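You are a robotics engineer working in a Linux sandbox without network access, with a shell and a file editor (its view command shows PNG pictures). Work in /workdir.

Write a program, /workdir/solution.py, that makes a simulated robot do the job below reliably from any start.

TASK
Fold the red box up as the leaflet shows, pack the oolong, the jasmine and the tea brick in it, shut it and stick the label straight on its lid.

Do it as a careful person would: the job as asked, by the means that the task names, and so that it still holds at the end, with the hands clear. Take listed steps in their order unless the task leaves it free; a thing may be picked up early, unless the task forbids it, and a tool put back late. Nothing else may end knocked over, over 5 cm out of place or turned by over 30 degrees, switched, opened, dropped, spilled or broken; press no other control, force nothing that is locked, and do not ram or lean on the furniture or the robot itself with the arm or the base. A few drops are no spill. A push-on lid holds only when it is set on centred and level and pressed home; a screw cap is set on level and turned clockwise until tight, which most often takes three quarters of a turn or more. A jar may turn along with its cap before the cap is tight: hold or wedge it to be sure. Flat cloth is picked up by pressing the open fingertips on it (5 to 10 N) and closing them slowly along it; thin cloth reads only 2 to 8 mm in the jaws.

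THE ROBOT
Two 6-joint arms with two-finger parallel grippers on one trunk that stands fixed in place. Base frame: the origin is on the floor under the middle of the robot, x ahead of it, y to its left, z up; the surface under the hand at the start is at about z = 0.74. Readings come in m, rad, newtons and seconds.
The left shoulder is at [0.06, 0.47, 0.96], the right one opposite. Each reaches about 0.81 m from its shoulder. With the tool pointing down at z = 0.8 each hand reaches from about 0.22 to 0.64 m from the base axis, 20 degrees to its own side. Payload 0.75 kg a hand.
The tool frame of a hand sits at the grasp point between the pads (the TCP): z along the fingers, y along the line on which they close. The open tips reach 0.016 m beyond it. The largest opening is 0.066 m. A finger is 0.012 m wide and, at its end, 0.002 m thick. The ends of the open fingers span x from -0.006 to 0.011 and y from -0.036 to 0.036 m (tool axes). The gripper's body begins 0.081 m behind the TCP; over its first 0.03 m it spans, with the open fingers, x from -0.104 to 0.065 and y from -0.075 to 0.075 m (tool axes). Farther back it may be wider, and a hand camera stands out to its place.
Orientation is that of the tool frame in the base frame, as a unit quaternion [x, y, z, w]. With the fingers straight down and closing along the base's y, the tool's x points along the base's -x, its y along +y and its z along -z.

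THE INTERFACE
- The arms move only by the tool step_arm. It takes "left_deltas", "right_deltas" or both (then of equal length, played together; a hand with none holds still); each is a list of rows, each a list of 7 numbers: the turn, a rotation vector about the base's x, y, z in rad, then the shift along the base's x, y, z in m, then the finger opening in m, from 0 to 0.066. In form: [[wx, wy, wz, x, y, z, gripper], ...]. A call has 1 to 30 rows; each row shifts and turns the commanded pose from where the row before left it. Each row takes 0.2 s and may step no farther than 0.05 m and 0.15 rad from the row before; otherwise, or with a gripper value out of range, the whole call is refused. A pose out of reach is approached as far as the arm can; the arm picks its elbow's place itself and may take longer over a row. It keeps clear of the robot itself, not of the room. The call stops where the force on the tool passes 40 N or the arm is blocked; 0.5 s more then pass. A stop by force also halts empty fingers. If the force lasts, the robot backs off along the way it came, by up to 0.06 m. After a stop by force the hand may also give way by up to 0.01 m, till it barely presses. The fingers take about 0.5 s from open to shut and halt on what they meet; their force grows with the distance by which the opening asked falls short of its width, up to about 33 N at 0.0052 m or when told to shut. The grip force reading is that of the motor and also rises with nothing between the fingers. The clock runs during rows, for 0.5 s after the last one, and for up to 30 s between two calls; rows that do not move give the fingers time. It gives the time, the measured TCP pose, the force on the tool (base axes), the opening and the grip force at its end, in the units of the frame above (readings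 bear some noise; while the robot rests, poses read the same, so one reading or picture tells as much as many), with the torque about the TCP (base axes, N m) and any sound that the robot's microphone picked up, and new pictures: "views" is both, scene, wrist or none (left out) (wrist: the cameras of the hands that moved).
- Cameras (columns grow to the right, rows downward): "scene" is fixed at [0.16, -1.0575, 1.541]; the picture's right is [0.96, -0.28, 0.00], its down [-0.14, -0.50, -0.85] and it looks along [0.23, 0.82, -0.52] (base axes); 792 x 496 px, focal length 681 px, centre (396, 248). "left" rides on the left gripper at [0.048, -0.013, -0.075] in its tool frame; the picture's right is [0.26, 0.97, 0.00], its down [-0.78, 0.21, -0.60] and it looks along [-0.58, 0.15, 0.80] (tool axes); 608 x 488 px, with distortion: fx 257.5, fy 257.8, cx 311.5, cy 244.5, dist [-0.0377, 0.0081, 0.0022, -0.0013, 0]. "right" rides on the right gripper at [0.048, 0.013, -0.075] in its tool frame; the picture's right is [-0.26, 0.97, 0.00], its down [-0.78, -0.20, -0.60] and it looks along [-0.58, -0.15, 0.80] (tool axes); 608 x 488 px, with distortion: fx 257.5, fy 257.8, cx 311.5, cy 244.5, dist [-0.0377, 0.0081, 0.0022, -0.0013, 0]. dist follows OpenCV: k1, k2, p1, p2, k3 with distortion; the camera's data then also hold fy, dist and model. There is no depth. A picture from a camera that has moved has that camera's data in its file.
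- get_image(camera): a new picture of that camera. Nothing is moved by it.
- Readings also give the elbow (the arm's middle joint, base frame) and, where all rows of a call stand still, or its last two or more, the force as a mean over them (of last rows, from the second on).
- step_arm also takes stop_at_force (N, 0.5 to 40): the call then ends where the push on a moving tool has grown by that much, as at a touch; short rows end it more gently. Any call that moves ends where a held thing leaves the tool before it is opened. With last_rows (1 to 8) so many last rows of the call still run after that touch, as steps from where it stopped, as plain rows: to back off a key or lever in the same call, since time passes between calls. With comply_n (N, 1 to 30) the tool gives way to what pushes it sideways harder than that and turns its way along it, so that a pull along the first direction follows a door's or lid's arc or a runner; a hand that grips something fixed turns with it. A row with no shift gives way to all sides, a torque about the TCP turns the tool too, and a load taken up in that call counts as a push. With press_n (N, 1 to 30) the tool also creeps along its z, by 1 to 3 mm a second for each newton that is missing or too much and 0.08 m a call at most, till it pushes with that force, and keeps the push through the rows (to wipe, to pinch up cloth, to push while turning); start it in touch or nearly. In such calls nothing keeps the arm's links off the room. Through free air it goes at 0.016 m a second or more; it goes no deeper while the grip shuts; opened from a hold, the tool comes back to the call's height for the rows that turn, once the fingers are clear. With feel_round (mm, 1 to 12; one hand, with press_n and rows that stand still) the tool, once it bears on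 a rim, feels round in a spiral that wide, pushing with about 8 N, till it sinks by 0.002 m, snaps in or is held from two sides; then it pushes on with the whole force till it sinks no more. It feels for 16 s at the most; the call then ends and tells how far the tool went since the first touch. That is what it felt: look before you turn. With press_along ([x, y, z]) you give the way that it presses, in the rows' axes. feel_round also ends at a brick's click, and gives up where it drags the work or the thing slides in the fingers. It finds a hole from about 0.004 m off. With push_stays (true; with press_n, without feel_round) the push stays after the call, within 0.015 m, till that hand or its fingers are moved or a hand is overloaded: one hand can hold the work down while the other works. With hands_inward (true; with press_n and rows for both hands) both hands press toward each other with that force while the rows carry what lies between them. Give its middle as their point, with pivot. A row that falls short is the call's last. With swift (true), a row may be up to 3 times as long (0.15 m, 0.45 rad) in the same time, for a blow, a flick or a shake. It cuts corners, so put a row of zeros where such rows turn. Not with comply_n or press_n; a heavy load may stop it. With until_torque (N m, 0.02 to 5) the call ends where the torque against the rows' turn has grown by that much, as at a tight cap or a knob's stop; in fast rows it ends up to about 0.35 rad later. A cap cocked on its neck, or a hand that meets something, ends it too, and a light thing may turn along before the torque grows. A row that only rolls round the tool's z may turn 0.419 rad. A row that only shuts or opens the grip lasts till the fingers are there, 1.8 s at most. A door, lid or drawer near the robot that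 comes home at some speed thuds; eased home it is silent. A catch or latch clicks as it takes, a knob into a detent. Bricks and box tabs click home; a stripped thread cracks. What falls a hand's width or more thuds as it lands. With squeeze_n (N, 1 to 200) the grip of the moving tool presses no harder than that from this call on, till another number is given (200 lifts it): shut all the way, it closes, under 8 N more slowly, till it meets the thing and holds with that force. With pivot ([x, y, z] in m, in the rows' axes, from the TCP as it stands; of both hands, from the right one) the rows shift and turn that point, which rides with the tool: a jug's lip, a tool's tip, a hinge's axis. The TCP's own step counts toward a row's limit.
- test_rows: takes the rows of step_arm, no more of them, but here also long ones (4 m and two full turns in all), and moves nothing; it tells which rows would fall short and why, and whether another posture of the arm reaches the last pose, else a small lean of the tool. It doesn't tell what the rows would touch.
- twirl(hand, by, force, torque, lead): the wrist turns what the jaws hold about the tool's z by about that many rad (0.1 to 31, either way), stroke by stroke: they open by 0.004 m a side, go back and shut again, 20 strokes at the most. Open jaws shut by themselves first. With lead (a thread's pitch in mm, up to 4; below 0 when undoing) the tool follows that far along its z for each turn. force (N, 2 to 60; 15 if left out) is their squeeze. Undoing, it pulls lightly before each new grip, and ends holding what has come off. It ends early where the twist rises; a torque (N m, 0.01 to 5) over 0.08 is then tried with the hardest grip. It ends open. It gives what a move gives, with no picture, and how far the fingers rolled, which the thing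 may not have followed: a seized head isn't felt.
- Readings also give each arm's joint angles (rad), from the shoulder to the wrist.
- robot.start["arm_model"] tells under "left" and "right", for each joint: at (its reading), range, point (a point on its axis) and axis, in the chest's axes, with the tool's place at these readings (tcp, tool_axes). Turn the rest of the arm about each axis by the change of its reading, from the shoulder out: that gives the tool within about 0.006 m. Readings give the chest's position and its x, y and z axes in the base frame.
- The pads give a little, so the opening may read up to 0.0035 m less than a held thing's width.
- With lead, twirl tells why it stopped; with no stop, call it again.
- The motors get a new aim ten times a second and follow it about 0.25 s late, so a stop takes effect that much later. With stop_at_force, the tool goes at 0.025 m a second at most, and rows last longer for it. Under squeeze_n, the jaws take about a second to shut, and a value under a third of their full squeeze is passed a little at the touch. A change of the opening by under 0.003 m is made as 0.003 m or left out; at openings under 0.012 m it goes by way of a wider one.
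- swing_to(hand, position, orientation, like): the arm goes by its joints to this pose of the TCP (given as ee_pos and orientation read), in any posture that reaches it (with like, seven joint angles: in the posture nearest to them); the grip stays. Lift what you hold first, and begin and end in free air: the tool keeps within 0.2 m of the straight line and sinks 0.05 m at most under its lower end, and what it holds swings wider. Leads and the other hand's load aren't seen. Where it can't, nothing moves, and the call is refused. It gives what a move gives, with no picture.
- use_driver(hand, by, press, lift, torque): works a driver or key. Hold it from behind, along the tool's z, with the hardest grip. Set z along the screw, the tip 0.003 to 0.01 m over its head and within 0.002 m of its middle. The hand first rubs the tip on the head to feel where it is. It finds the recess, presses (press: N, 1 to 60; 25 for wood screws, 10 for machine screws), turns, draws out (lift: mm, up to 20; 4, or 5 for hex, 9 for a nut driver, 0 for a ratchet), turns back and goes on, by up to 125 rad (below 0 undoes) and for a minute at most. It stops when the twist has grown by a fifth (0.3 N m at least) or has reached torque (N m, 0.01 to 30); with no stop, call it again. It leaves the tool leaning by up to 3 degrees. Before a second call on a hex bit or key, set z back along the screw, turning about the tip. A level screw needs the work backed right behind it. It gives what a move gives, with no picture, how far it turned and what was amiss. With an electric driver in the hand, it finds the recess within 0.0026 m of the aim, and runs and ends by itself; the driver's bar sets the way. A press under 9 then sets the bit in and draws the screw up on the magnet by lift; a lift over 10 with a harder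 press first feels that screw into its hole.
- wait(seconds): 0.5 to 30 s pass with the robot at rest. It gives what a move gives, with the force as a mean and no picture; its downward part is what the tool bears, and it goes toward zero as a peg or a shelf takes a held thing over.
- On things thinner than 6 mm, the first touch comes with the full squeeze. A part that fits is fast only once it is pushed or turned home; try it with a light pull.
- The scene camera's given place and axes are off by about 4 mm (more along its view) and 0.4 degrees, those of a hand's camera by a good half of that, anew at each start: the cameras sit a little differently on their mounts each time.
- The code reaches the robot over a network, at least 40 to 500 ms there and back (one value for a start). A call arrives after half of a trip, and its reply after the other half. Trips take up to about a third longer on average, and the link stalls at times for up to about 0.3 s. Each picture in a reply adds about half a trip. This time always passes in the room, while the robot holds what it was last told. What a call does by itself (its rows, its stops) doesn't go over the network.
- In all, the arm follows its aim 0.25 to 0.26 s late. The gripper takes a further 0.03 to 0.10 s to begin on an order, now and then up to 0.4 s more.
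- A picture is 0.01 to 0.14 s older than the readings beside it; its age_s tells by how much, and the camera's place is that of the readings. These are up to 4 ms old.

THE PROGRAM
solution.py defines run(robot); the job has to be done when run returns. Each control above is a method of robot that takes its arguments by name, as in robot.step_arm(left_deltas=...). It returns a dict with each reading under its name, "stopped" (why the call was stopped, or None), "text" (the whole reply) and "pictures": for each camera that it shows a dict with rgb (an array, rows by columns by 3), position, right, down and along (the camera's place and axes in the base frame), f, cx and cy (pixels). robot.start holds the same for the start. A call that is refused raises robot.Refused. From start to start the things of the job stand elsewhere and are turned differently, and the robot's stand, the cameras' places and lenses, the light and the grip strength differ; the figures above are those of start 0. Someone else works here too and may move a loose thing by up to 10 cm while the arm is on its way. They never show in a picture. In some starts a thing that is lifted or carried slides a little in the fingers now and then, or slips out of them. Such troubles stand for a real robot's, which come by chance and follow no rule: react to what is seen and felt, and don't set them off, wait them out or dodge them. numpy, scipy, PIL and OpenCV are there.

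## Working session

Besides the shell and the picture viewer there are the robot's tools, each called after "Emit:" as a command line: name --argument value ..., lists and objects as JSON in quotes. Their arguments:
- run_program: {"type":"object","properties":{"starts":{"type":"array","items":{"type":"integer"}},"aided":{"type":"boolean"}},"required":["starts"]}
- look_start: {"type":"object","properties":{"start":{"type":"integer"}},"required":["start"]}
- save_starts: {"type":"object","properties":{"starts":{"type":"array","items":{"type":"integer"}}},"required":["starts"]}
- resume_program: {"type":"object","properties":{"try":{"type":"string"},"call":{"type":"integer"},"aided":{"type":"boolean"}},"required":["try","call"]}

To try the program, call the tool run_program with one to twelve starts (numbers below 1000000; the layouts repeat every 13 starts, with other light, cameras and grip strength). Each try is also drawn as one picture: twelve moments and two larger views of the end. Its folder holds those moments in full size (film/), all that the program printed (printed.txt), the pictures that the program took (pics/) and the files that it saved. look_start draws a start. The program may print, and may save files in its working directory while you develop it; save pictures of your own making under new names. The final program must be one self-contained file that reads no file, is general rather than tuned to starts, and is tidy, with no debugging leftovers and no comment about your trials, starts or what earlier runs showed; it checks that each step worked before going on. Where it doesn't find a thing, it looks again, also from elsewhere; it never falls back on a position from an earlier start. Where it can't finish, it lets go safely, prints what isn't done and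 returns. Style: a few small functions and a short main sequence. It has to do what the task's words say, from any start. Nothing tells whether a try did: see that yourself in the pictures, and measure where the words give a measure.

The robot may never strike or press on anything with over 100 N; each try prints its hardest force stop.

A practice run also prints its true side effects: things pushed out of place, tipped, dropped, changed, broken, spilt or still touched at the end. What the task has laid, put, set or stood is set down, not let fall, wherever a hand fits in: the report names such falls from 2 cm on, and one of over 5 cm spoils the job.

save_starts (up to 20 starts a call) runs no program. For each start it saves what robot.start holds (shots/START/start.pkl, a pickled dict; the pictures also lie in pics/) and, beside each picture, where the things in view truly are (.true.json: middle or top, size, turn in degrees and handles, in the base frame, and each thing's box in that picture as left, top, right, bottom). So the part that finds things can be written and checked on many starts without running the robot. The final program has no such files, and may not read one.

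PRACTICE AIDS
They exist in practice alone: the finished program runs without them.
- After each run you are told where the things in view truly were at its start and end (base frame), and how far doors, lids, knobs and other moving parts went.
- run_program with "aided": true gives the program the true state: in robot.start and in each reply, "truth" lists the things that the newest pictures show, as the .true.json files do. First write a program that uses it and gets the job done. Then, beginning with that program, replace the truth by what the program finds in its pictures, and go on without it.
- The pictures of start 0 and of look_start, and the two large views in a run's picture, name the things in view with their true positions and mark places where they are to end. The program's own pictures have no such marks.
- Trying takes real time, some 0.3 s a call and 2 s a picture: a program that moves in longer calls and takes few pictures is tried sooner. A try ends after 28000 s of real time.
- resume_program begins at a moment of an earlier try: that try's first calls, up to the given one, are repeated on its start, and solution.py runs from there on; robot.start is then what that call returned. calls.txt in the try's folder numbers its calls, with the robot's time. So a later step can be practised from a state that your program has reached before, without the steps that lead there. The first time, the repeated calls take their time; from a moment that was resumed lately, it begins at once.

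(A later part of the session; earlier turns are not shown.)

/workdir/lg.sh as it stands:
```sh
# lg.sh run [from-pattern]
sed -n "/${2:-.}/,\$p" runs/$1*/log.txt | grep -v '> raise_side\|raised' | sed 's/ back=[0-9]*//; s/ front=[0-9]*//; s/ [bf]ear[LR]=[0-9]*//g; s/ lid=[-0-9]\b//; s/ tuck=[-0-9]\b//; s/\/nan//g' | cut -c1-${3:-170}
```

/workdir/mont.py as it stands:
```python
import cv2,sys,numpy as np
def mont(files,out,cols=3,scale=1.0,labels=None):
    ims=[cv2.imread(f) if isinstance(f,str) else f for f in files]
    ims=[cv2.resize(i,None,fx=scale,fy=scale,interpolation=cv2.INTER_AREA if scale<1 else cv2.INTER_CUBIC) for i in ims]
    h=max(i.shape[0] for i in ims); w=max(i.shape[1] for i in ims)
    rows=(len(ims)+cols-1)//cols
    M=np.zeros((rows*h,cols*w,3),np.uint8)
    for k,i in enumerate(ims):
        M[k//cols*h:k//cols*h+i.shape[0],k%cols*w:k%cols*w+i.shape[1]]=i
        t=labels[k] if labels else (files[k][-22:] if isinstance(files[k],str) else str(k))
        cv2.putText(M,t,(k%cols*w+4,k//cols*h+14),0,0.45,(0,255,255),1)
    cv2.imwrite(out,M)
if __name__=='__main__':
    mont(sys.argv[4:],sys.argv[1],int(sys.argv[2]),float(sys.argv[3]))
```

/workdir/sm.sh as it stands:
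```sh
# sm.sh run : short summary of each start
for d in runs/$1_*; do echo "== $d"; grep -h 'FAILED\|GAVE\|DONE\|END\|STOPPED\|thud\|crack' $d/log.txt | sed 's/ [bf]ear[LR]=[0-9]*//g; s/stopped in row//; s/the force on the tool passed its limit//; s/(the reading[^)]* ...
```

```bash
cd /workdir; sh sm.sh 091
```

```text
== runs/091_start33
782 DONE
785 END back=91 front=89 innerL=89 innerR=88 lid=92 outerL=89 outerR=89 topL=90 topR=91 tuck=88 wingL=98 wingR=97 box(363 19 -92) err(3 1 0)
785 END oolon(44 -16 21 -28 0) jasmi(9 24 21 16 0) tea b(-43 7 14 90 0) label(21 1 52 -1 3)
back_off1 centre_box3 crease_lid1 fold_ear_pair2 fork_side2 latch_side2 lever_up3 lift_wall2 push_flaps1 raise_side2 seek3 take_label1 tuck_in1 turn_wall2 
== runs/091_start34
540 FAILED in travel : it found no way there; nothing moved 
540 GAVE UP Failed(Refused('it found no way there; nothing moved')) ['carry:902', 'seek:849', 'travel:476', 'swing:115']
543 END front=90 innerR=87 lid=0 outerL=90 outerR=89 topL=93 topR=92 tuck=-0 wingL=0 wingR=-1 box(368 59 -95) err(-3 -1 0)
543 END oolon(42 -9 21 89 0) jasmi(-251 -57 18 -58 0) tea b(-292 207 11 0 0) label(386 41 75 -6 0)
centre_box3 fold_ear_pair2 fork_side2 latch_side2 lever_up3 lift_wall2 raise_side2 seek1 turn_wall2 
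== runs/091_start35
727 DONE
730 END back=91 front=89 innerL=95 innerR=100 lid=91 outerL=90 outerR=90 topL=84 topR=80 tuck=88 wingL=98 wingR=99 box(376 17 -91) err(-0 0 1)
730 END oolon(46 -13 21 118 0) jasmi(7 26 21 -130 0) tea b(-46 6 14 -89 0) label(20 1 52 0 2)
centre_box3 crease_lid1 fold_ear_pair2 fork_side2 latch_side2 lever_up3 lift_wall2 push_flaps1 raise_side2 seek2 take_label1 tuck_in1 turn_wall2 
== runs/091_start36
234 FAILED in pinch : the card is not between the fingers l(-130 -77 27)e(-24 3 9)w0.0 r(-2 -8 6)e(6 -1 1)w3.8
260 FAILED in pinch : the card is not between the fingers l(-135 -78 29)e(-29 2 11)w0.0 r(-5 -9 7)e(4 -1 2)w3.6
286 FAILED in pinch : the card is not between the fingers l(-133 -75 29)e(-27 5 11)w0.0 r(-6 -9 6)e(4 -1 1)w3.8
296 GAVE UP Failed('the front wall does not come up') ['raise_walls:1036', 'insist:965']
299 END innerL=20 innerR=21 outerL=0 outerR=0 topL=1 topR=0 box(361 15 -92) err(6 -1 -0)
299 END oolon(-433 45 18 57 0) jasmi(-366 173 18 -76 0) tea b(-476 151 11 -59 0) label(397 122 75 26 0)
back_off6 lever_up3 lift_wall3 
== runs/091_start37
536 FAILED in travel : the left hand cannot make the move from [ 318. -359.  870.] 
536 GAVE UP Failed('the left hand cannot make the move from [ 318. -359.  870.]') ['insist:964', 'side_latched:1124', 'travel:467', 'posture:109']
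539 END back=91 front=90 innerL=9 lid=4 outerL=90 topL=33 topR=92 tuck=0 wingL=-1 wingR=47 box(432 -202 -9) err(-48 -56 36) tilt112
539 END oolon(-216 634 18 28 0) jasmi(17 588 18 156 0) tea b(-78 654 11 -50 0) label(175 -125 75 -42 0)
centre_box2 fold_ear_pair2 fork_side2 latch_side2 lever_up3 lift_wall2 raise_side2 turn_wall2 
== runs/091_start38
720 FAILED in travel : the left hand cannot make the move from [241.  55. 875.] 
728 GAVE UP Failed('the lid does not bend') ['shut_lid:1178', 'insist:965']
731 END back=91 front=90 innerR=95 lid=17 outerR=90 topR=84 tuck=75 wingL=33 wingR=103 box(290 -52 -48) err(2 -1 -0)
731 END oolon(51 -11 21 -52 0) jasmi(6 25 21 -118 0) tea b(-48 5 14 90 0) label(337 -112 75 -14 0)
back_off3 centre_box3 crease_lid3 fold_ear_pair2 fork_side2 latch_side2 lever_up3 lift_wall2 push_flaps1 raise_side2 seek4 turn_wall2 
```

```bash
cd /workdir && sh lg.sh 091_start34 'STEP 6' | cut -c1-140; sed -n '532,541p' runs/091_start34/calls.txt; echo; sed -n '/STEP 2/,/^262/p' runs/091_start36/log.txt | cut -c1-170; echo; sh lg.sh 091_start37 'fork_side left' | sed 's/ box([^)]*)//' | cut -c1-150
```

```text
505 STEP 6 packing the tea
508   fit 0.98 box(368 59 -95) err(1 -1 -0)
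508  grasp oolong (350 17) 13 (240 -185 20)
510   look oolong 3 (527 431 0) (1 -1 758 58 0)
520   look oolong 0 (350 17 -180) (-5 -1 761 -6 0)
523   fit 0.97 box(368 59 -95) err(-3 -1 0)
523  grasp jasmine (385 54) 11 (260 -185 28)
525   look jasmine 1 (319 479 0) (3 -1 758 -99 0)
537   look jasmine None (385 54 -185) (52 -260 758 -153 0)
537  > seek left jasmine
540 FAILED in travel : it found no way there; nothing moved 
540 GAVE UP Failed(Refused('it found no way there; nothing moved')) ['carry:902', 'seek:849', 'travel:476', 'swing:115']
543 END innerR=87 outerL=90 outerR=89 topL=93 topR=920 wingL=0 wingR=-1 box(368 59 -95) err(-3 -1 0)
543 END oolon(42 -9 21 89 0) jasmi(-251 -57 18 -58 0) tea b(-292 207 11 0 0) label(386 41 75 -6 0)
532 924.1 s step_arm
533 924.9 s step_arm
534 926.2 s step_arm
535 927.8 s step_arm
536 929.1 s step_arm
537 929.3 s get_image
538 936.1 s step_arm
539 938.6 s step_arm
540 938.9 s get_image
541 939.1 s get_image

152 STEP 2 creasing the flaps
152  > lever_up inner 14
171  * levered innerL=40 innerR=41 topL=4 topR=3 box(365 26 -91) err(4 2 -0) l(-168 -29 20)e(-3 -4 -2)w49.8 r(167 -28 21)e(2 -3 0)w50.6
178   fit 0.92 innerL=19/20 innerR=20/21 box(368 21 -91) err(5 0 -0)
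178  > lever_up fear 12
192  * levered fearL=13 innerL=20 innerR=21 box(368 16 -91) err(5 6 -1) l(-104 -76 18)e(-1 -5 -3)w45.4
199   fit 0.92 fearL=12/14 box(369 15 -92) err(5 -0 1)
199  > lever_up bear 22
211  * levered bearL=46 fearL=14 innerL=20 innerR=21 box(368 16 -92) err(4 1 0) l(-104 68 20)e(-2 -3 -1)w50.8
219   fit 0.92 bearL=20/24 box(370 13 -92) err(5 -1 0)
219 STEP 3 raising the long walls
219  > lift_wall -1
234 FAILED in pinch : the card is not between the fingers l(-130 -77 27)e(-24 3 9)w0.0 r(-2 -8 6)e(6 -1 1)w3.8
234  > back_off left
236  > back_off right
244   fit 0.93 front=-2/nan fearL=14/14 box(366 14 -92) err(5 -1 0)
244  > lift_wall -1
254   see 0.96 l fearL=15/14 box(366 14 -92) err(1 -4 -0)
260 FAILED in pinch : the card is not between the fingers l(-135 -78 29)e(-29 2 11)w0.0 r(-5 -9 7)e(4 -1 2)w3.6
260  > back_off left
262  > back_off right

488  > fork_side left
495  * fork innerL=95 innerR=87 topL=19 topR=93 err(7 1 -0) l(-91 -1 42)e(-4 6 3)w44.8 r(65 48 90)e(1 -1 2)w2.0
497  > latch_side left
501   see 0.91 r err(5 4 -2)
505  * bent innerL=137 innerR=87 topL=19 err(4 4 -2) l(-87 -7 48)e(3 -2 2)w43.2 r(-62 -16 14)e(2 2 -1)w4.8
507  * poke innerL=134 innerR=87 topL=25 err(4 3 -2) l(-89 -7 48)e(2 -2 1)w43.2 r(-67 -16 17)e(-0 2 2)w4.4
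509  * poke innerL=132 innerR=87 topL=30 err(3 2 -2) l(-89 -7 48)e(2 -2 2)w43.2 r(-70 -17 17)e(0 1 1)w4.4
511  * poke innerL=131 innerR=87 topL=35 err(3 1 -2) l(-90 -6 48)e(0 -1 1)w43.2 r(-72 -17 16)e(1 1 -1)w4.4
513  * poke innerL=128 innerR=87 topL=40 err(3 1 -2) l(-90 -6 48)e(0 -1 1)w43.2 r(-74 -17 15)e(2 1 -3)w4.4
515  * poke innerL=127 innerR=87 topL=45 err(3 1 -2) l(-90 -6 48)e(-0 -0 1)w43.2 r(-76 -17 15)e(3 1 -3)w4.0
517  * poke innerL=124 innerR=87 topL=51 err(3 -0 -2) l(-91 -6 48)e(-0 -1 2)w43.2 r(-79 -17 15)e(3 1 -3)w4.0
519  * down innerL=121 innerR=87 topL=57 err(5 -0 -2) l(-90 -6 40)e(0 -0 4)w44.8 r(-80 -20 13)e(2 -2 -6)w4.4
521  * down innerL=111 innerR=87 topL=69 err(5 -0 -2) l(-91 -6 38)e(-0 -0 2)w45.6 r(-81 -19 14)e(1 -1 -4)w4.4
522 SOUND heard: click
523  * down innerL=99 innerR=87 topL=82 err(5 -0 -2) l(-92 -6 36)e(-1 -0 -0)w45.6 r(-82 -20 14)e(-0 -2 -4)w4.4
525  * down innerL=85 innerR=87 topL=96 err(6 -1 -2) l(-92 -7 34)e(-2 -1 -2)w47.2 r(-82 -20 15)e(-0 -2 -4)w4.4
528  * back innerL=86 innerR=87 topL=94 err(8 27 -0) l(-87 -7 41)e(4 -1 5)w44.0 r(-56 -19 15)e(-0 -1 -2)w5.2
536   fit 0.67 outerL=75/90 topL=70/33 innerL=75/9 err(-48 -56 36) tilt112
536 FAILED in travel : the left hand cannot make the move from [ 318. -359.  870.] 
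536 GAVE UP Failed('the left hand cannot make the move from [ 318. -359.  870.]') ['insist:964', 'side_latched:1124', 'travel:467', 'posture:109']
539 END innerL=9 outerL=90 topL=33 topR=92 wingL=-1 wingR=47 err(-48 -56 36) tilt112
539 END oolon(-216 634 18 28 0) jasmi(17 588 18 156 0) tea b(-78 654 11 -50 0) label(175 -125 75 -42 0)
```

```bash
cd /workdir && sh lg.sh 091_start38 'STEP 7' | sed 's/ inner.=[0-9]*//g; s/ top.=[0-9]*//g' | cut -c1-170; ls runs/091_start38/m0[67]*
```

```text
614 STEP 7 folding the flaps of the lid
614  > push_flaps
616   see 0.68 r box(362 21 -92) err(4 -2 -2)
634  * wingL wingL=73 box(361 8 -88) err(5 11 -6) tilt3 l(-80 51 121)e(-21 22 6)w0.0 r(75 57 89)e(7 6 1)w2.3
649  * tuck tuck=139 wingL=42 box(368 21 -95) err(-2 -2 1) l(-30 41 137)e(-5 13 11)w0.0 r(69 54 89)e(1 2 1)w2.1
652   see 0.87 l tuck=82/81 box(368 20 -95) err(1 0 0)
670  * wingR tuck=75 wingL=42 wingR=149 box(368 19 -96) err(1 1 1) r(57 28 117)e(-2 -1 1)w0.0
679   fit 0.74 tuck=78/75 wingL=87/41 wingR=94/880 box(368 19 -96) err(2 -0 0) !innerR=86/95
679 STEP 8 shutting the lid
679  > crease_lid
690  * pinched  l(-65 48 125)e(-1 0 1)w0.0 r(64 48 122)e(-0 0 -2)w7.3
694  * 72 lid=35 tuck=75 wingL=34 wingR=172 box(334 6 -71) err(36 13 -25) l(-64 -19 74)e(1 -1 4)w0.0 r(59 1 104)e(-6 19 33)w19.8
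700   fit 0.73 lid=17/16 tuck=75/75 wingL=94/33 wingR=94/102 box(324 -26 -73) err(2 -1 -1) !innerR=86/95
700  > crease_lid
710  * pinched  l(-65 25 117)e(-0 -2 -2)w0.0 r(64 28 121)e(-0 1 1)w5.2
714  * 72 lid=38 wingL=29 wingR=148 box(291 -44 -52) err(35 17 -22) l(-64 -17 72)e(0 1 1)w0.0 r(66 2 97)e(1 20 27)w18.5
720   fit 0.76 lid=18/17 tuck=75/75 wingL=94 wingR=94/103 box(290 -52 -48) err(2 -1 -0) !innerR=86/95
720  > crease_lid
720 FAILED in travel : the left hand cannot make the move from [241.  55. 875.] 
720  > back_off left
722  > back_off right
728   fit 0.78 lid=18/17 tuck=75/75 wingL=94 wingR=94/103 box(290 -52 -48) err(2 -1 -0) !innerR=86/95
728 GAVE UP Failed('the lid does not bend') ['shut_lid:1178', 'insist:965']
731 END lid=17 outerR=90 tuck=75 wingL=33 wingR=103 box(290 -52 -48) err(2 -1 -0)
731 END oolon(51 -11 21 -52 0) jasmi(6 25 21 -118 0) tea b(-48 5 14 90 0) label(337 -112 75 -14 0)
runs/091_start38/m0633l_wingL.jpg
runs/091_start38/m0648l_tuck.jpg
runs/091_start38/m0669r_wingR.jpg
runs/091_start38/m0693l_72.jpg
runs/091_start38/m0713l_72.jpg
```

```bash
cd /workdir && ls runs/091_start36/pics | grep png | awk -F_ '$1>235 && $1<262' | tr '\n' ' '; python3 mont.py v/a.png 2 0.8 runs/091_start38/m0633l_wingL.jpg runs/091_start33/m*wingL.jpg runs/091_start36/m*levered.jpg 2>&1 | tail -1; python3 mont.py v/a.png 2 0.8 runs/091_start38/m0633l_wingL.jpg runs/091_start33/m*wingL.jpg; ls runs/076*/ | head -20; grep -h wingL= runs/091_start3[35]/log.txt runs/085_start31/log.txt | grep '\* wing\|\* tuck' | sed 's/ inner.=[0-9]*//g; s/ top.=[0-9]*//g'| cut -c1-170
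```

```text
236_left.png 238_left.png 247_left.png 255_left.png 256_right.png 258_right.png calls.txt
ck_end.pkl
film
film.png
pics
printed.txt
solution.py
zl.jpg
zr.jpg
zs.jpg
628  * wingL wingL=136 box(355 25 -93) err(2 2 1) l(-60 31 118)e(-1 2 2)w0.0 r(70 52 87)e(2 0 -1)w2.1
643  * tuck tuck=141 wingL=80 box(355 25 -93) err(2 2 1) l(-28 34 130)e(-3 6 3)w0.0 r(69 53 87)e(1 1 -1)w1.8
665  * wingR tuck=75 wingL=80 wingR=156 box(357 23 -94) err(2 1 2) r(54 27 118)e(-5 -2 2)w0.0
578  * wingL wingL=147 box(371 20 -92) err(-2 1 1) l(-57 29 119)e(1 0 3)w0.0 r(70 50 86)e(2 -2 -2)w2.0
593  * tuck tuck=145 wingL=87 box(371 20 -92) err(-2 1 1) l(-29 39 134)e(-4 11 8)w0.0 r(69 51 86)e(1 -0 -2)w2.0
614  * wingR tuck=76 wingL=87 wingR=153 box(372 18 -92) err(-1 2 1) r(56 27 117)e(-2 -1 1)w0.0
685  * wingL wingL=147 box(372 27 -96) err(-0 6 -0) l(-56 29 118)e(2 -0 2)w0.0 r(69 51 86)e(1 -1 -1)w1.8
717  * tuck tuck=148 wingL=87 wingR=-2 box(380 28 -101) err(-3 -1 3) l(-27 40 135)e(-2 12 8)w0.0 r(69 50 86)e(1 -1 -2)w2.2
738  * wingR tuck=76 wingL=87 wingR=150 box(380 27 -100) err(0 1 1) r(58 29 117)e(-1 0 2)w0.0
```

View /workdir/v/a.png

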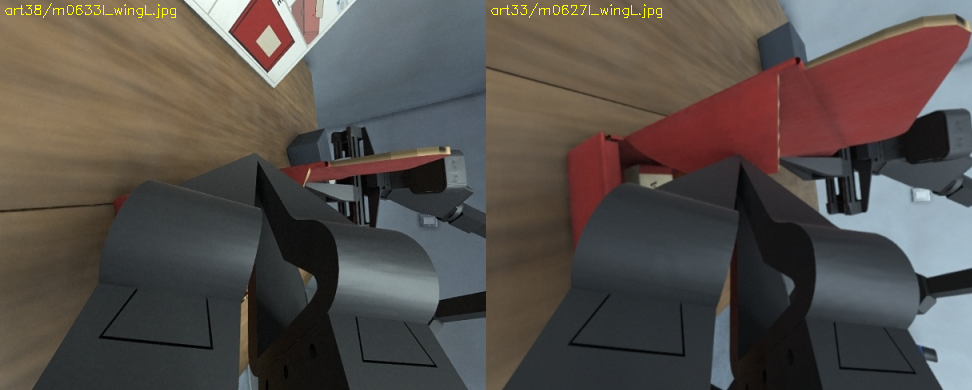

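```bash
cd /workdir; ls; cat mk.sh; wc -l core.py vis.py room.py find.py geo.py scan.py shift.py carry.py job.py dev.py; cat core.py
```

```text
an1.py
an2.py
an3.py
an4.py
an5.py
an6.py
an7.py
base.py
cal.pkl
carry.py
chk.py
core.py
dev.py
e.py
ed.py
feas.py
find.py
geo.py
job.py
kin.py
lg.sh
mk.sh
mont.py
off.py
old
pics
pr.sh
rect.py
room.py
runs
scan.py
shift.py
shots
sm.sh
solution.py
start0
sv
sv.sh
t.py
t2.py
t_find.py
t_pack.py
t_plan.py
t_see.py
v
vis.py
# mk.sh [extra.py|-] [checkpoint.pkl]
cat core.py vis.py room.py find.py geo.py scan.py shift.py carry.py job.py dev.py > solution.py
python3 -c "
import sys,pickle,zlib,base64
f=sys.argv[1] if len(sys.argv)>1 else None
print('RESUME='+(repr(base64.b64encode(open(f,'rb').read())) if f else 'None'))
if f: print('resume at call',pickle.loads(zlib.decompress(open(f,'rb').read()))['n'],file=sys.stderr)" $2 >> solution.py
[ -f "$1" ] && cat $1 >> solution.py
python3 -c "import ast;ast.parse(open('solution.py').read())"
  258 core.py
  133 vis.py
   95 room.py
   78 find.py
  100 geo.py
   92 scan.py
   75 shift.py
  120 carry.py
  289 job.py
  140 dev.py
 1380 total
import re
import numpy as np, time, pickle, cv2
from scipy.spatial import KDTree
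from scipy.spatial.transform import Rotation as Rot
from scipy.sparse.csgraph import dijkstra
np.set_printoptions(precision=1,suppress=True,linewidth=200)
TABLE=0.74
OPEN=0.066
UP=np.array([0,0,1.])
def rx(a): c,s=np.cos(a),np.sin(a); return np.array([[1,0,0],[0,c,-s],[0,s,c]])
def ry(a): c,s=np.cos(a),np.sin(a); return np.array([[c,0,s],[0,1,0],[-s,0,c]])
def rz(a): c,s=np.cos(a),np.sin(a); return np.array([[c,-s,0],[s,c,0],[0,0,1]])
def expm(w): return cv2.Rodrigues(np.asarray(w,float))[0]
def logm(R): return Rot.from_matrix(R).as_rotvec()
def wrap(a): return (a+np.pi)%(2*np.pi)-np.pi
def unit(v): v=np.asarray(v,float); return v/np.linalg.norm(v)
def frame(z,x):
    z=unit(z); x=np.array(x,float); x=unit(x-z*(x@z))
    return np.c_[x,np.cross(z,x),z]
def framey(z,y):
    z=unit(z); y=np.array(y,float); y=unit(y-z*(y@z))
    return np.c_[np.cross(y,z),y,z]
class Failed(Exception): pass
def cs(deg): return np.cos(np.radians(deg)),np.sin(np.radians(deg))
# ---------------------------------------------------------------- arms
L1,L2,L3,BEND=np.hypot(0.06,0.3),0.3,0.1997,np.arctan2(0.06,0.3)
TOOL=np.array([[0,0,1.],[0,1,0],[-1,0,0]])
TIP=np.array([0.0035,0,0.016])
LO=np.array([-3.03,-1.8,0.3,-3.03,-1.8,-3.03]); HI=np.array([3.03,1.19,3.08,3.03,2.17,3.03])
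def fk(side,q):
    R=rz(-side*q[0])@ry(q[1]); p=np.array([0.06,0.47*side,0.96])+R@np.array([0.06,0,0.3])
    R=R@ry(q[2]-np.pi/2); p=p+R[:,0]*L2
    R=R@rx(-side*q[3])@ry(q[4])@rx(-side*q[5]); p=p+R[:,0]*L3
    return p,R@TOOL
def ik(side,p,R,near):
    w=p-R[:,2]*L3-np.array([0.06,0.47*side,0.96])
    r=np.hypot(w[0],w[1]); c=(r*r+w[2]**2-L1*L1-L2*L2)/(2*L1*L2)
    if c>1: return None
    e=np.arccos(c)
    q0=-side*np.arctan2(w[1],w[0]); q1=np.arctan2(r,w[2])-np.arctan2(L2*np.sin(e),L1+L2*c)-BEND; q2=e+BEND
    M=(rz(-side*q0)@ry(q1+q2-np.pi/2)).T@R@TOOL.T
    b=np.arccos(np.clip(M[0,0],-1,1)); a=-side*np.arctan2(M[1,0],-M[2,0]); g=-side*np.arctan2(M[0,1],M[0,2])
    sols=[q for q in (np.array([q0,q1,q2,a,b,g]),np.array([q0,q1,q2,wrap(a+np.pi),-b,wrap(g+np.pi)])) if (q>LO).all() and (q<HI).all()]
    return min(sols,key=lambda q:np.abs(q-near).sum()) if sols else None
def levers(side,q):
    """How the fingertips move with each joint, 6 by 3."""
    def tip(q): p,R=fk(side,q); return p+R@TIP
    p=tip(q)
    return np.array([(tip(q+d*1e-4)-p)/1e-4 for d in np.eye(6)])
def _slab(*rows): return np.array([(x,y,z) for z,x0,x1,y0,y1 in rows for x in (x0,x1) for y in (y0,y1)])/1000
FINGER=[_slab((17,-2,9.5,-1,4),(-9,-11,14.5,1,15)),_slab((-9,-11,14.5,1,15),(-45,-20,21,3,34),(-66,-20,21,3,36))]
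SAG=np.array([0,0.035,0.04,0.06,0.012,0])
STIFF=np.array([43,265,227,10.4,37.1,10.4])
class Arm:
    def __init__(s,rig,name,side):
        s.rig,s.name,s.side=rig,name,side
        s.block=slice(0,15) if side>0 else slice(15,30)
        s.read(rig.robot.start)
        s.cmd=fk(side,s.q+SAG*levers(side,s.q)[:,2])
        s.dead=np.array([3,17,6.5,4,4,4])*1e-3; s.bias=np.zeros(6); s.way=np.zeros(6)
        s.aim=s.q.copy(); s.lead=s.q.copy(); s.grip=OPEN; s.push=np.zeros(3); s.load=0.; s.adrift=False
    def read(s,r):
        s.q=np.delete(r[s.name+'_joint angles'],2); s.width=r[s.name+'_gripper_width']; s.force=np.array(r[s.name+'_wrist_force']); s.torque=np.array(r.get(s.name+'_ft_torque',[0,0,0]))
    def tool(s,q,x=None):
        c=(s.rig.x if x is None else x)[s.block]; p,R=fk(s.side,q+c[:6])
        return p+c[6:9],R
    def tip(s,q=None):
        p,R=s.tool(s.q if q is None else q)
        return p+R@TIP,R
    def solve(s,p,R,near=None):
        c=s.rig.x[s.block]; q=ik(s.side,p-R@TIP-c[6:9],R,s.aim if near is None else near)
        return None if q is None else q-c[:6]
    def plan(s,poses,step,turn,joint):
        """Joint aims and openings, one a row, through the given fingertip poses."""
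        out=[]; q=s.aim; g0=s.grip; F0=s.push
        for pose in poses:
            p,R=pose[:2]; g=pose[2] if len(pose)>2 and pose[2] is not None else g0; F=np.array(pose[3],float) if len(pose)>3 else np.zeros(3); p0,R0=s.tip(q); w=logm(R@R0.T)
            end=s.solve(p,R,pose[4] if len(pose)>4 else q)
            if end is None: raise Failed(f'the {s.name} hand cannot reach {np.round(p*1000)}')
            if joint:
                n=int(np.ceil(max(np.abs(end-q)[:3].sum()*0.5/step,np.abs(end-q)[3:].max()/0.15,1)))
                fine=[s.tip(q+(end-q)*f) for f in np.linspace(0,1,n+1)]
                n=int(np.ceil(n*max(1,max(np.linalg.norm(logm(a[1]@b[1].T)) for a,b in zip(fine,fine[1:]))/turn)))
                qs=[q+(end-q)*(k+1)/n for k in range(n)]
            else:
                n=int(np.ceil(max(np.linalg.norm(p-p0)/step,np.linalg.norm(w)/turn,np.linalg.norm(F-F0)/3,1e-3))); qs=[]
                for k in range(n):
                    f=(k+1)/n; q=s.solve(p0+(p-p0)*f,expm(w*f)@R0,q)
                    if q is None: raise Failed(f'the {s.name} hand cannot get to {np.round(p*1000)}')
                    qs.append(q)
            out+=[(a,g0+(g-g0)*(k+1)/n,F0+(F-F0)*(k+1)/n) for k,a in enumerate(qs)]; q=qs[-1]; g0=g; F0=F
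        return out
    def follow(s,q,poses):
        """The joint angles along the poses from q on, or None where the wrist cannot follow them."""
        qs=[q]
        for a,b in zip(poses,poses[1:]):
            w=logm(b[1]@a[1].T); n=int(max(np.linalg.norm(w)/.12,np.linalg.norm(b[0]-a[0])/.025))+1
            for f in np.arange(1,n+1)/n:
                qs.append(s.solve(a[0]+f*(b[0]-a[0]),expm(f*w)@a[1],qs[-1]))
                if qs[-1] is None or np.abs(qs[-1]-qs[-2]).max()>1: return None
        qs=np.array(qs)
        return qs if (qs>LO).all() and (qs<HI).all() else None
    def postures(s,poses):
        q=s.solve(*poses[0][:2])
        return [] if q is None else [qs for qs in (s.follow(q,poses),s.follow(flipped(q),poses)) if qs is not None]
    def posture(s,poses):
        """Joint angles for the first pose from which the wrist can follow the rest without turning over."""
        options=s.postures(poses)
        if not options: raise Failed(f'the {s.name} hand cannot make the move from {np.round(poses[0][0]*1000)}')
        return min(options,key=lambda qs:np.abs(qs[0]-s.aim).sum()+3*(qs[0,4]<0)+20*max(0,np.abs(qs[:,[3,5]]).max()-2.75))[0]
    def swing(s,q):
        """By the joints to q, which also gives the arm a known command again."""
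        J=levers(s.side,q); s.way=np.sign(q-s.q); p,R=fk(s.side,q+SAG*J[:,2]+s.bias+s.dead*s.way)
        try: r=s.rig.robot.swing_to(hand=s.name,position=p.tolist(),orientation=Rot.from_matrix(R).as_quat().tolist(),like=np.insert(q,2,0).tolist())
        except s.rig.robot.Refused as refusal: raise Failed(refusal)
        s.read(r); s.cmd,s.aim,s.lead,s.push,s.adrift=(p,R),q.copy(),q.copy(),np.zeros(3),False
        if r['stopped']: s.resync(); raise Failed(f'the {s.name} hand met something on its way')
    def row(s,q,g,F):
        """One row of step_arm, led by the joints' friction and sag."""
        J=levers(s.side,q); lead=q+J@F/STIFF
        s.way=np.clip(s.way+(lead-s.lead)/0.0015,-1,1); s.aim,s.lead,s.grip,s.push=q,lead,g,F
        p,R=fk(s.side,lead+SAG*J[:,2]+s.bias+s.dead*s.way)
        w,d=logm(R@s.cmd[1].T),p-s.cmd[0]
        w*=min(1,0.149/max(np.linalg.norm(w),1e-9)); d*=min(1,0.049/max(np.linalg.norm(d),1e-9))
        s.cmd=(s.cmd[0]+d,expm(w)@s.cmd[1])
        return [*w,*d,float(np.clip(g,0,OPEN))]
    def resync(s):
        s.cmd=fk(s.side,s.q+SAG*levers(s.side,s.q)[:,2]); s.aim=s.q.copy(); s.lead=s.q.copy(); s.push=np.zeros(3); s.way[:]=0; s.adrift=True
    def learn(s):
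        if s.adrift: return
        e=s.aim-s.q
        if np.abs(e[[3,5]]).max()>0.025 and abs(s.q[4])<0.45: e[[3,5]]=0
        e=np.clip(e,-0.015,0.015)*(np.abs(s.way)>0.99)
        s.bias+=0.6*e; s.dead=np.clip(s.dead+0.2*e*s.way,0.001,0.025)
    def at(s,u,v,w): return s.rig.at(-s.side*u,v,w)
    def dir(s,u,v,w): return s.rig.box()[0]@unit([-s.side*u,v,w])
    def pose(s,point,back,camera,grip=None,push=(0,0,0)):
        return s.at(*point),frame(-s.dir(*back),s.dir(*camera)),grip,s.dir(*push)*np.linalg.norm(push) if any(push) else np.zeros(3)
    def error(s): return s.tip()[0]-s.tip(s.aim)[0]
class Rig:
    def __init__(s,robot):
        s.robot=robot; s.reply=robot.start
        arm=[0.02,0.01,0.012,0.045,0.025,0.04]+[0.004]*3+[0.0025]*3+[0.003]*3
        s.x=np.zeros(39); s.P=np.diag(np.array(arm*2+[0.006]*3+[0.006]*3+[0.02,0.02,0.1])**2)
        s.left,s.right=Arm(s,'left',1),Arm(s,'right',-1); s.arms=(s.left,s.right)
        s.ang={}; s.fixed={}; s.things={}; s.goal=None; s.clicked=s.locked=s.filled=False
    def other(s,a): return s.left if a is s.right else s.right
    def call(s,rows,**options):
        """One step_arm call; returns why it was stopped, if it was."""
        reply=s.robot.step_arm(views='none',**{a.name+'_deltas':r for a,r in rows.items()},**options)
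        s.clicked|='click' in reply['text']
        for a in s.arms:
            a.read(reply)
            if reply['stopped'] and (a in rows or 'force' in reply['stopped']): a.resync()
            if abs(a.q[3]-a.aim[3])>2.4: a.aim,a.lead=flipped(a.aim),flipped(a.lead)
        return reply['stopped']
    def move(s,paths,step=0.025,turn=0.11,joint=False,free=True,hold=0,**options):
        """Take the fingertips through poses (point, axes, opening, push); free says that they touch nothing."""
        plans={a:a.plan(p if isinstance(p,list) else [p],step,turn,joint) for a,p in paths.items()}
        done,n=0,max(map(len,plans.values()))+hold
        while done<n:
            end=min(n,done+30)
            why=s.call({a:[a.row(*p[min(i,len(p)-1)]) for i in range(done,end)] for a,p in plans.items()},**options)
            if why and ('left the tool' not in why or any(a.load for a in plans)): raise Failed(why)
            done=done+max(1,int(re.search(r'row (\d+)',why)[1])) if why else end
        if free:
            for a in plans: a.learn()
        else: s.loosen(.001,.007)
    def dwell(s,seconds):
        """Keep still, so that a fold that is held takes its set."""
        s.robot.wait(seconds=seconds)
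    def settle(s,a,tol=0.0012,tries=3):
        for _ in range(tries):
            if np.linalg.norm(a.error())<tol: break
            e=a.aim-a.q; a.way=np.where(np.abs(e)>0.0015,np.sign(e),a.way*0.5)
            s.call({a:[a.row(a.aim,a.grip,a.push)]}); a.learn()
    # ------------------------------------------------------------ seeing
    def box(s,x=None):
        b=(s.x if x is None else x)[36:]
        return rz(b[2]),np.array([b[0],b[1],TABLE+CARD/2])
    def at(s,u,v,w=0.):
        R,t=s.box()
        return t+R@np.array([u,v,w])/1000-UP*CARD/2
    def local(s,p):
        R,t=s.box()
        return (p-t+UP*CARD/2)@R*1000
    def camera(s,view,x):
        if view.arm is None: return view.p0+x[30:33],expm(x[33:36])@view.R0
        a=view.arm; c=x[a.block]; p0,R0=fk(a.side,view.q); p,R=a.tool(view.q,x)
        return p+R@((view.p0-p0)@R0+c[9:12]),R@expm(c[12:15])@R0.T@view.R0
    def look(s,arm=None,pic=None):
        name=arm.name if arm else 'scene'
        if pic is None:
            pic=s.robot.get_image(camera=name)['pictures'][name]
        v=View(pic); v.arm=arm; v.q=arm.q.copy() if arm else None; v.p0,v.R0=v.p,v.R
        v.p,v.R=s.camera(v,s.x)
        if arm:
            p,R=arm.tool(v.q)
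            for k in (1,-1):
                for part in FINGER: v.hidden|=v.hull(p+((part+[0,arm.width/2,0])*[1,k,1])@R.T)
        v.classify(v.hull([s.at(*corner) for corner in CUBE*(78,44,22)+(0,0,28)])*s.filled); shade(v)
        return v
    def match(s,views,box,ang):
        """How much of the red in the views a box in this place and fold accounts for."""
        poses=panel_poses(ang); R,t=s.box(np.r_[s.x[:36],box])
        return np.mean([(v.kind*cover(v,v.R.T@R,(t-v.p)@v.R,poses)).sum()/max((v.kind>0).sum(),200) for v in views])
    def search(s,views,box,free,reach):
        names=list(free); x=np.r_[box,[s.ang.get(n,0.) for n in names]]; x0=x.copy(); spread=np.array([free[n] for n in names],float)
        def score(x): return s.match(views,x[:3],{**s.ang,**dict(zip(names,x[3:]))})-0.002*np.sum(((x-x0)[3:]/spread)**2)
        step=np.r_[reach,reach,reach/0.12,spread]; best=score(x)
        while step[0]>0.0008:
            start=x
            for d in np.diag(step):
                for y in (x+d,x-d):
                    c=score(y)
                    if c>best: x,best=y,c; break
            if x is start: step/=2
            elif (c:=score(2*x-start))>best: x,best=2*x-start,c
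        return best,x[:3],dict(zip(names,x[3:]))
    def jacobian(s,fun):
        y=fun(s.x)
        return y,np.stack([(fun(s.x+d*1e-5)-y)/1e-5 for d in np.eye(len(s.x))],1)
    def update(s,H,S,dy,C):
        K=s.P@H.T@np.linalg.inv(S); s.x=s.x+K@dy; s.P=s.P-K@(S-C)@K.T
    def loosen(s,shift,turn):
        s.P[36:,36:]+=np.diag([shift,shift,turn])**2
    def track(s,view,free={},commit=True):
        view.p,view.R=s.camera(view,s.x); Rb,tb=s.box()
        A0,o0=view.R.T@Rb,(tb-view.p)@view.R
        def rel(x):
            (p,R),(Rb,tb)=s.camera(view,x),s.box(x); D=R.T@Rb@A0.T
            return np.r_[logm(D),(tb-p)@R-D@o0]
        _,H=s.jacobian(rel)
        S=H@s.P@H.T+np.diag([0.005]*3+[0.0008]*3 if view.arm else [0.0003]*3+[0.0003]*3)**2
        f=fit_box(view,A0,o0,S,s.ang,free)
        if f and commit and f['n']>=15:
            s.update(H,S,f['x'][:6],f['cov'][:6,:6]); s.ang=f['ang']; view.p,view.R=s.camera(view,s.x)
        return f
    def fit_fingers(s,view):
        a=view.arm; f=np.linspace(.15,.85,8)[:,None]; P=[]; side=[]
        for k in (1,-1):
            A,B=np.array([8.4,32.4*k,16]),np.array([-1,32.4*k,16]); O=A+[0,2.9*k,0]
            for p,q in ((O+[5.1,10.7*k,-25],O),(A,B),(B,B+[-9.2,2.6*k,-25])): P.append(p+f*(q-p)); side.append(k)
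        P=np.array(P)/1000
        def pixels(x):
            p,R=a.tool(view.q,x); c,Rc=s.camera(view,x)
            return view.pix((p+P@R.T-c)@Rc)
        px=pixels(s.x); t=px[:,-1]-px[:,0]; t*=(np.array(side)/np.linalg.norm(t,axis=1))[:,None]
        N=np.repeat(np.c_[-t[:,1],t[:,0]],len(f),0); px=px.reshape(-1,2)
        y,H=s.jacobian(lambda x:(pixels(x).reshape(-1,2)*N).sum(1)); S0=H@s.P@H.T; r=np.zeros(len(y))
        for reach in (22,12,6,3):
            d=np.arange(-reach,reach+.1,.5); L=px[:,None]+N[:,None]*(r[:,None]+d)[...,None]
            b0,b1=sample(view.bright,L-N[:,None]),sample(view.bright,L+N[:,None]); sc=(b1-b0)*(b0<90)
            z=r+d[sc.argmax(1)]
            for c in (reach,reach/2,reach/4):
                noise=np.diag(np.where(sc.max(1)>12,1.+(c/3)**2,1e6)*(1+((z-r)/c)**2)**2); r=S0@np.linalg.solve(S0+noise,z)
        K=s.P@H.T@np.linalg.inv(S0+noise); s.x=s.x+K@z; s.P=s.P-K@H@s.P
        return int((np.abs(z-r)<1).sum())
```

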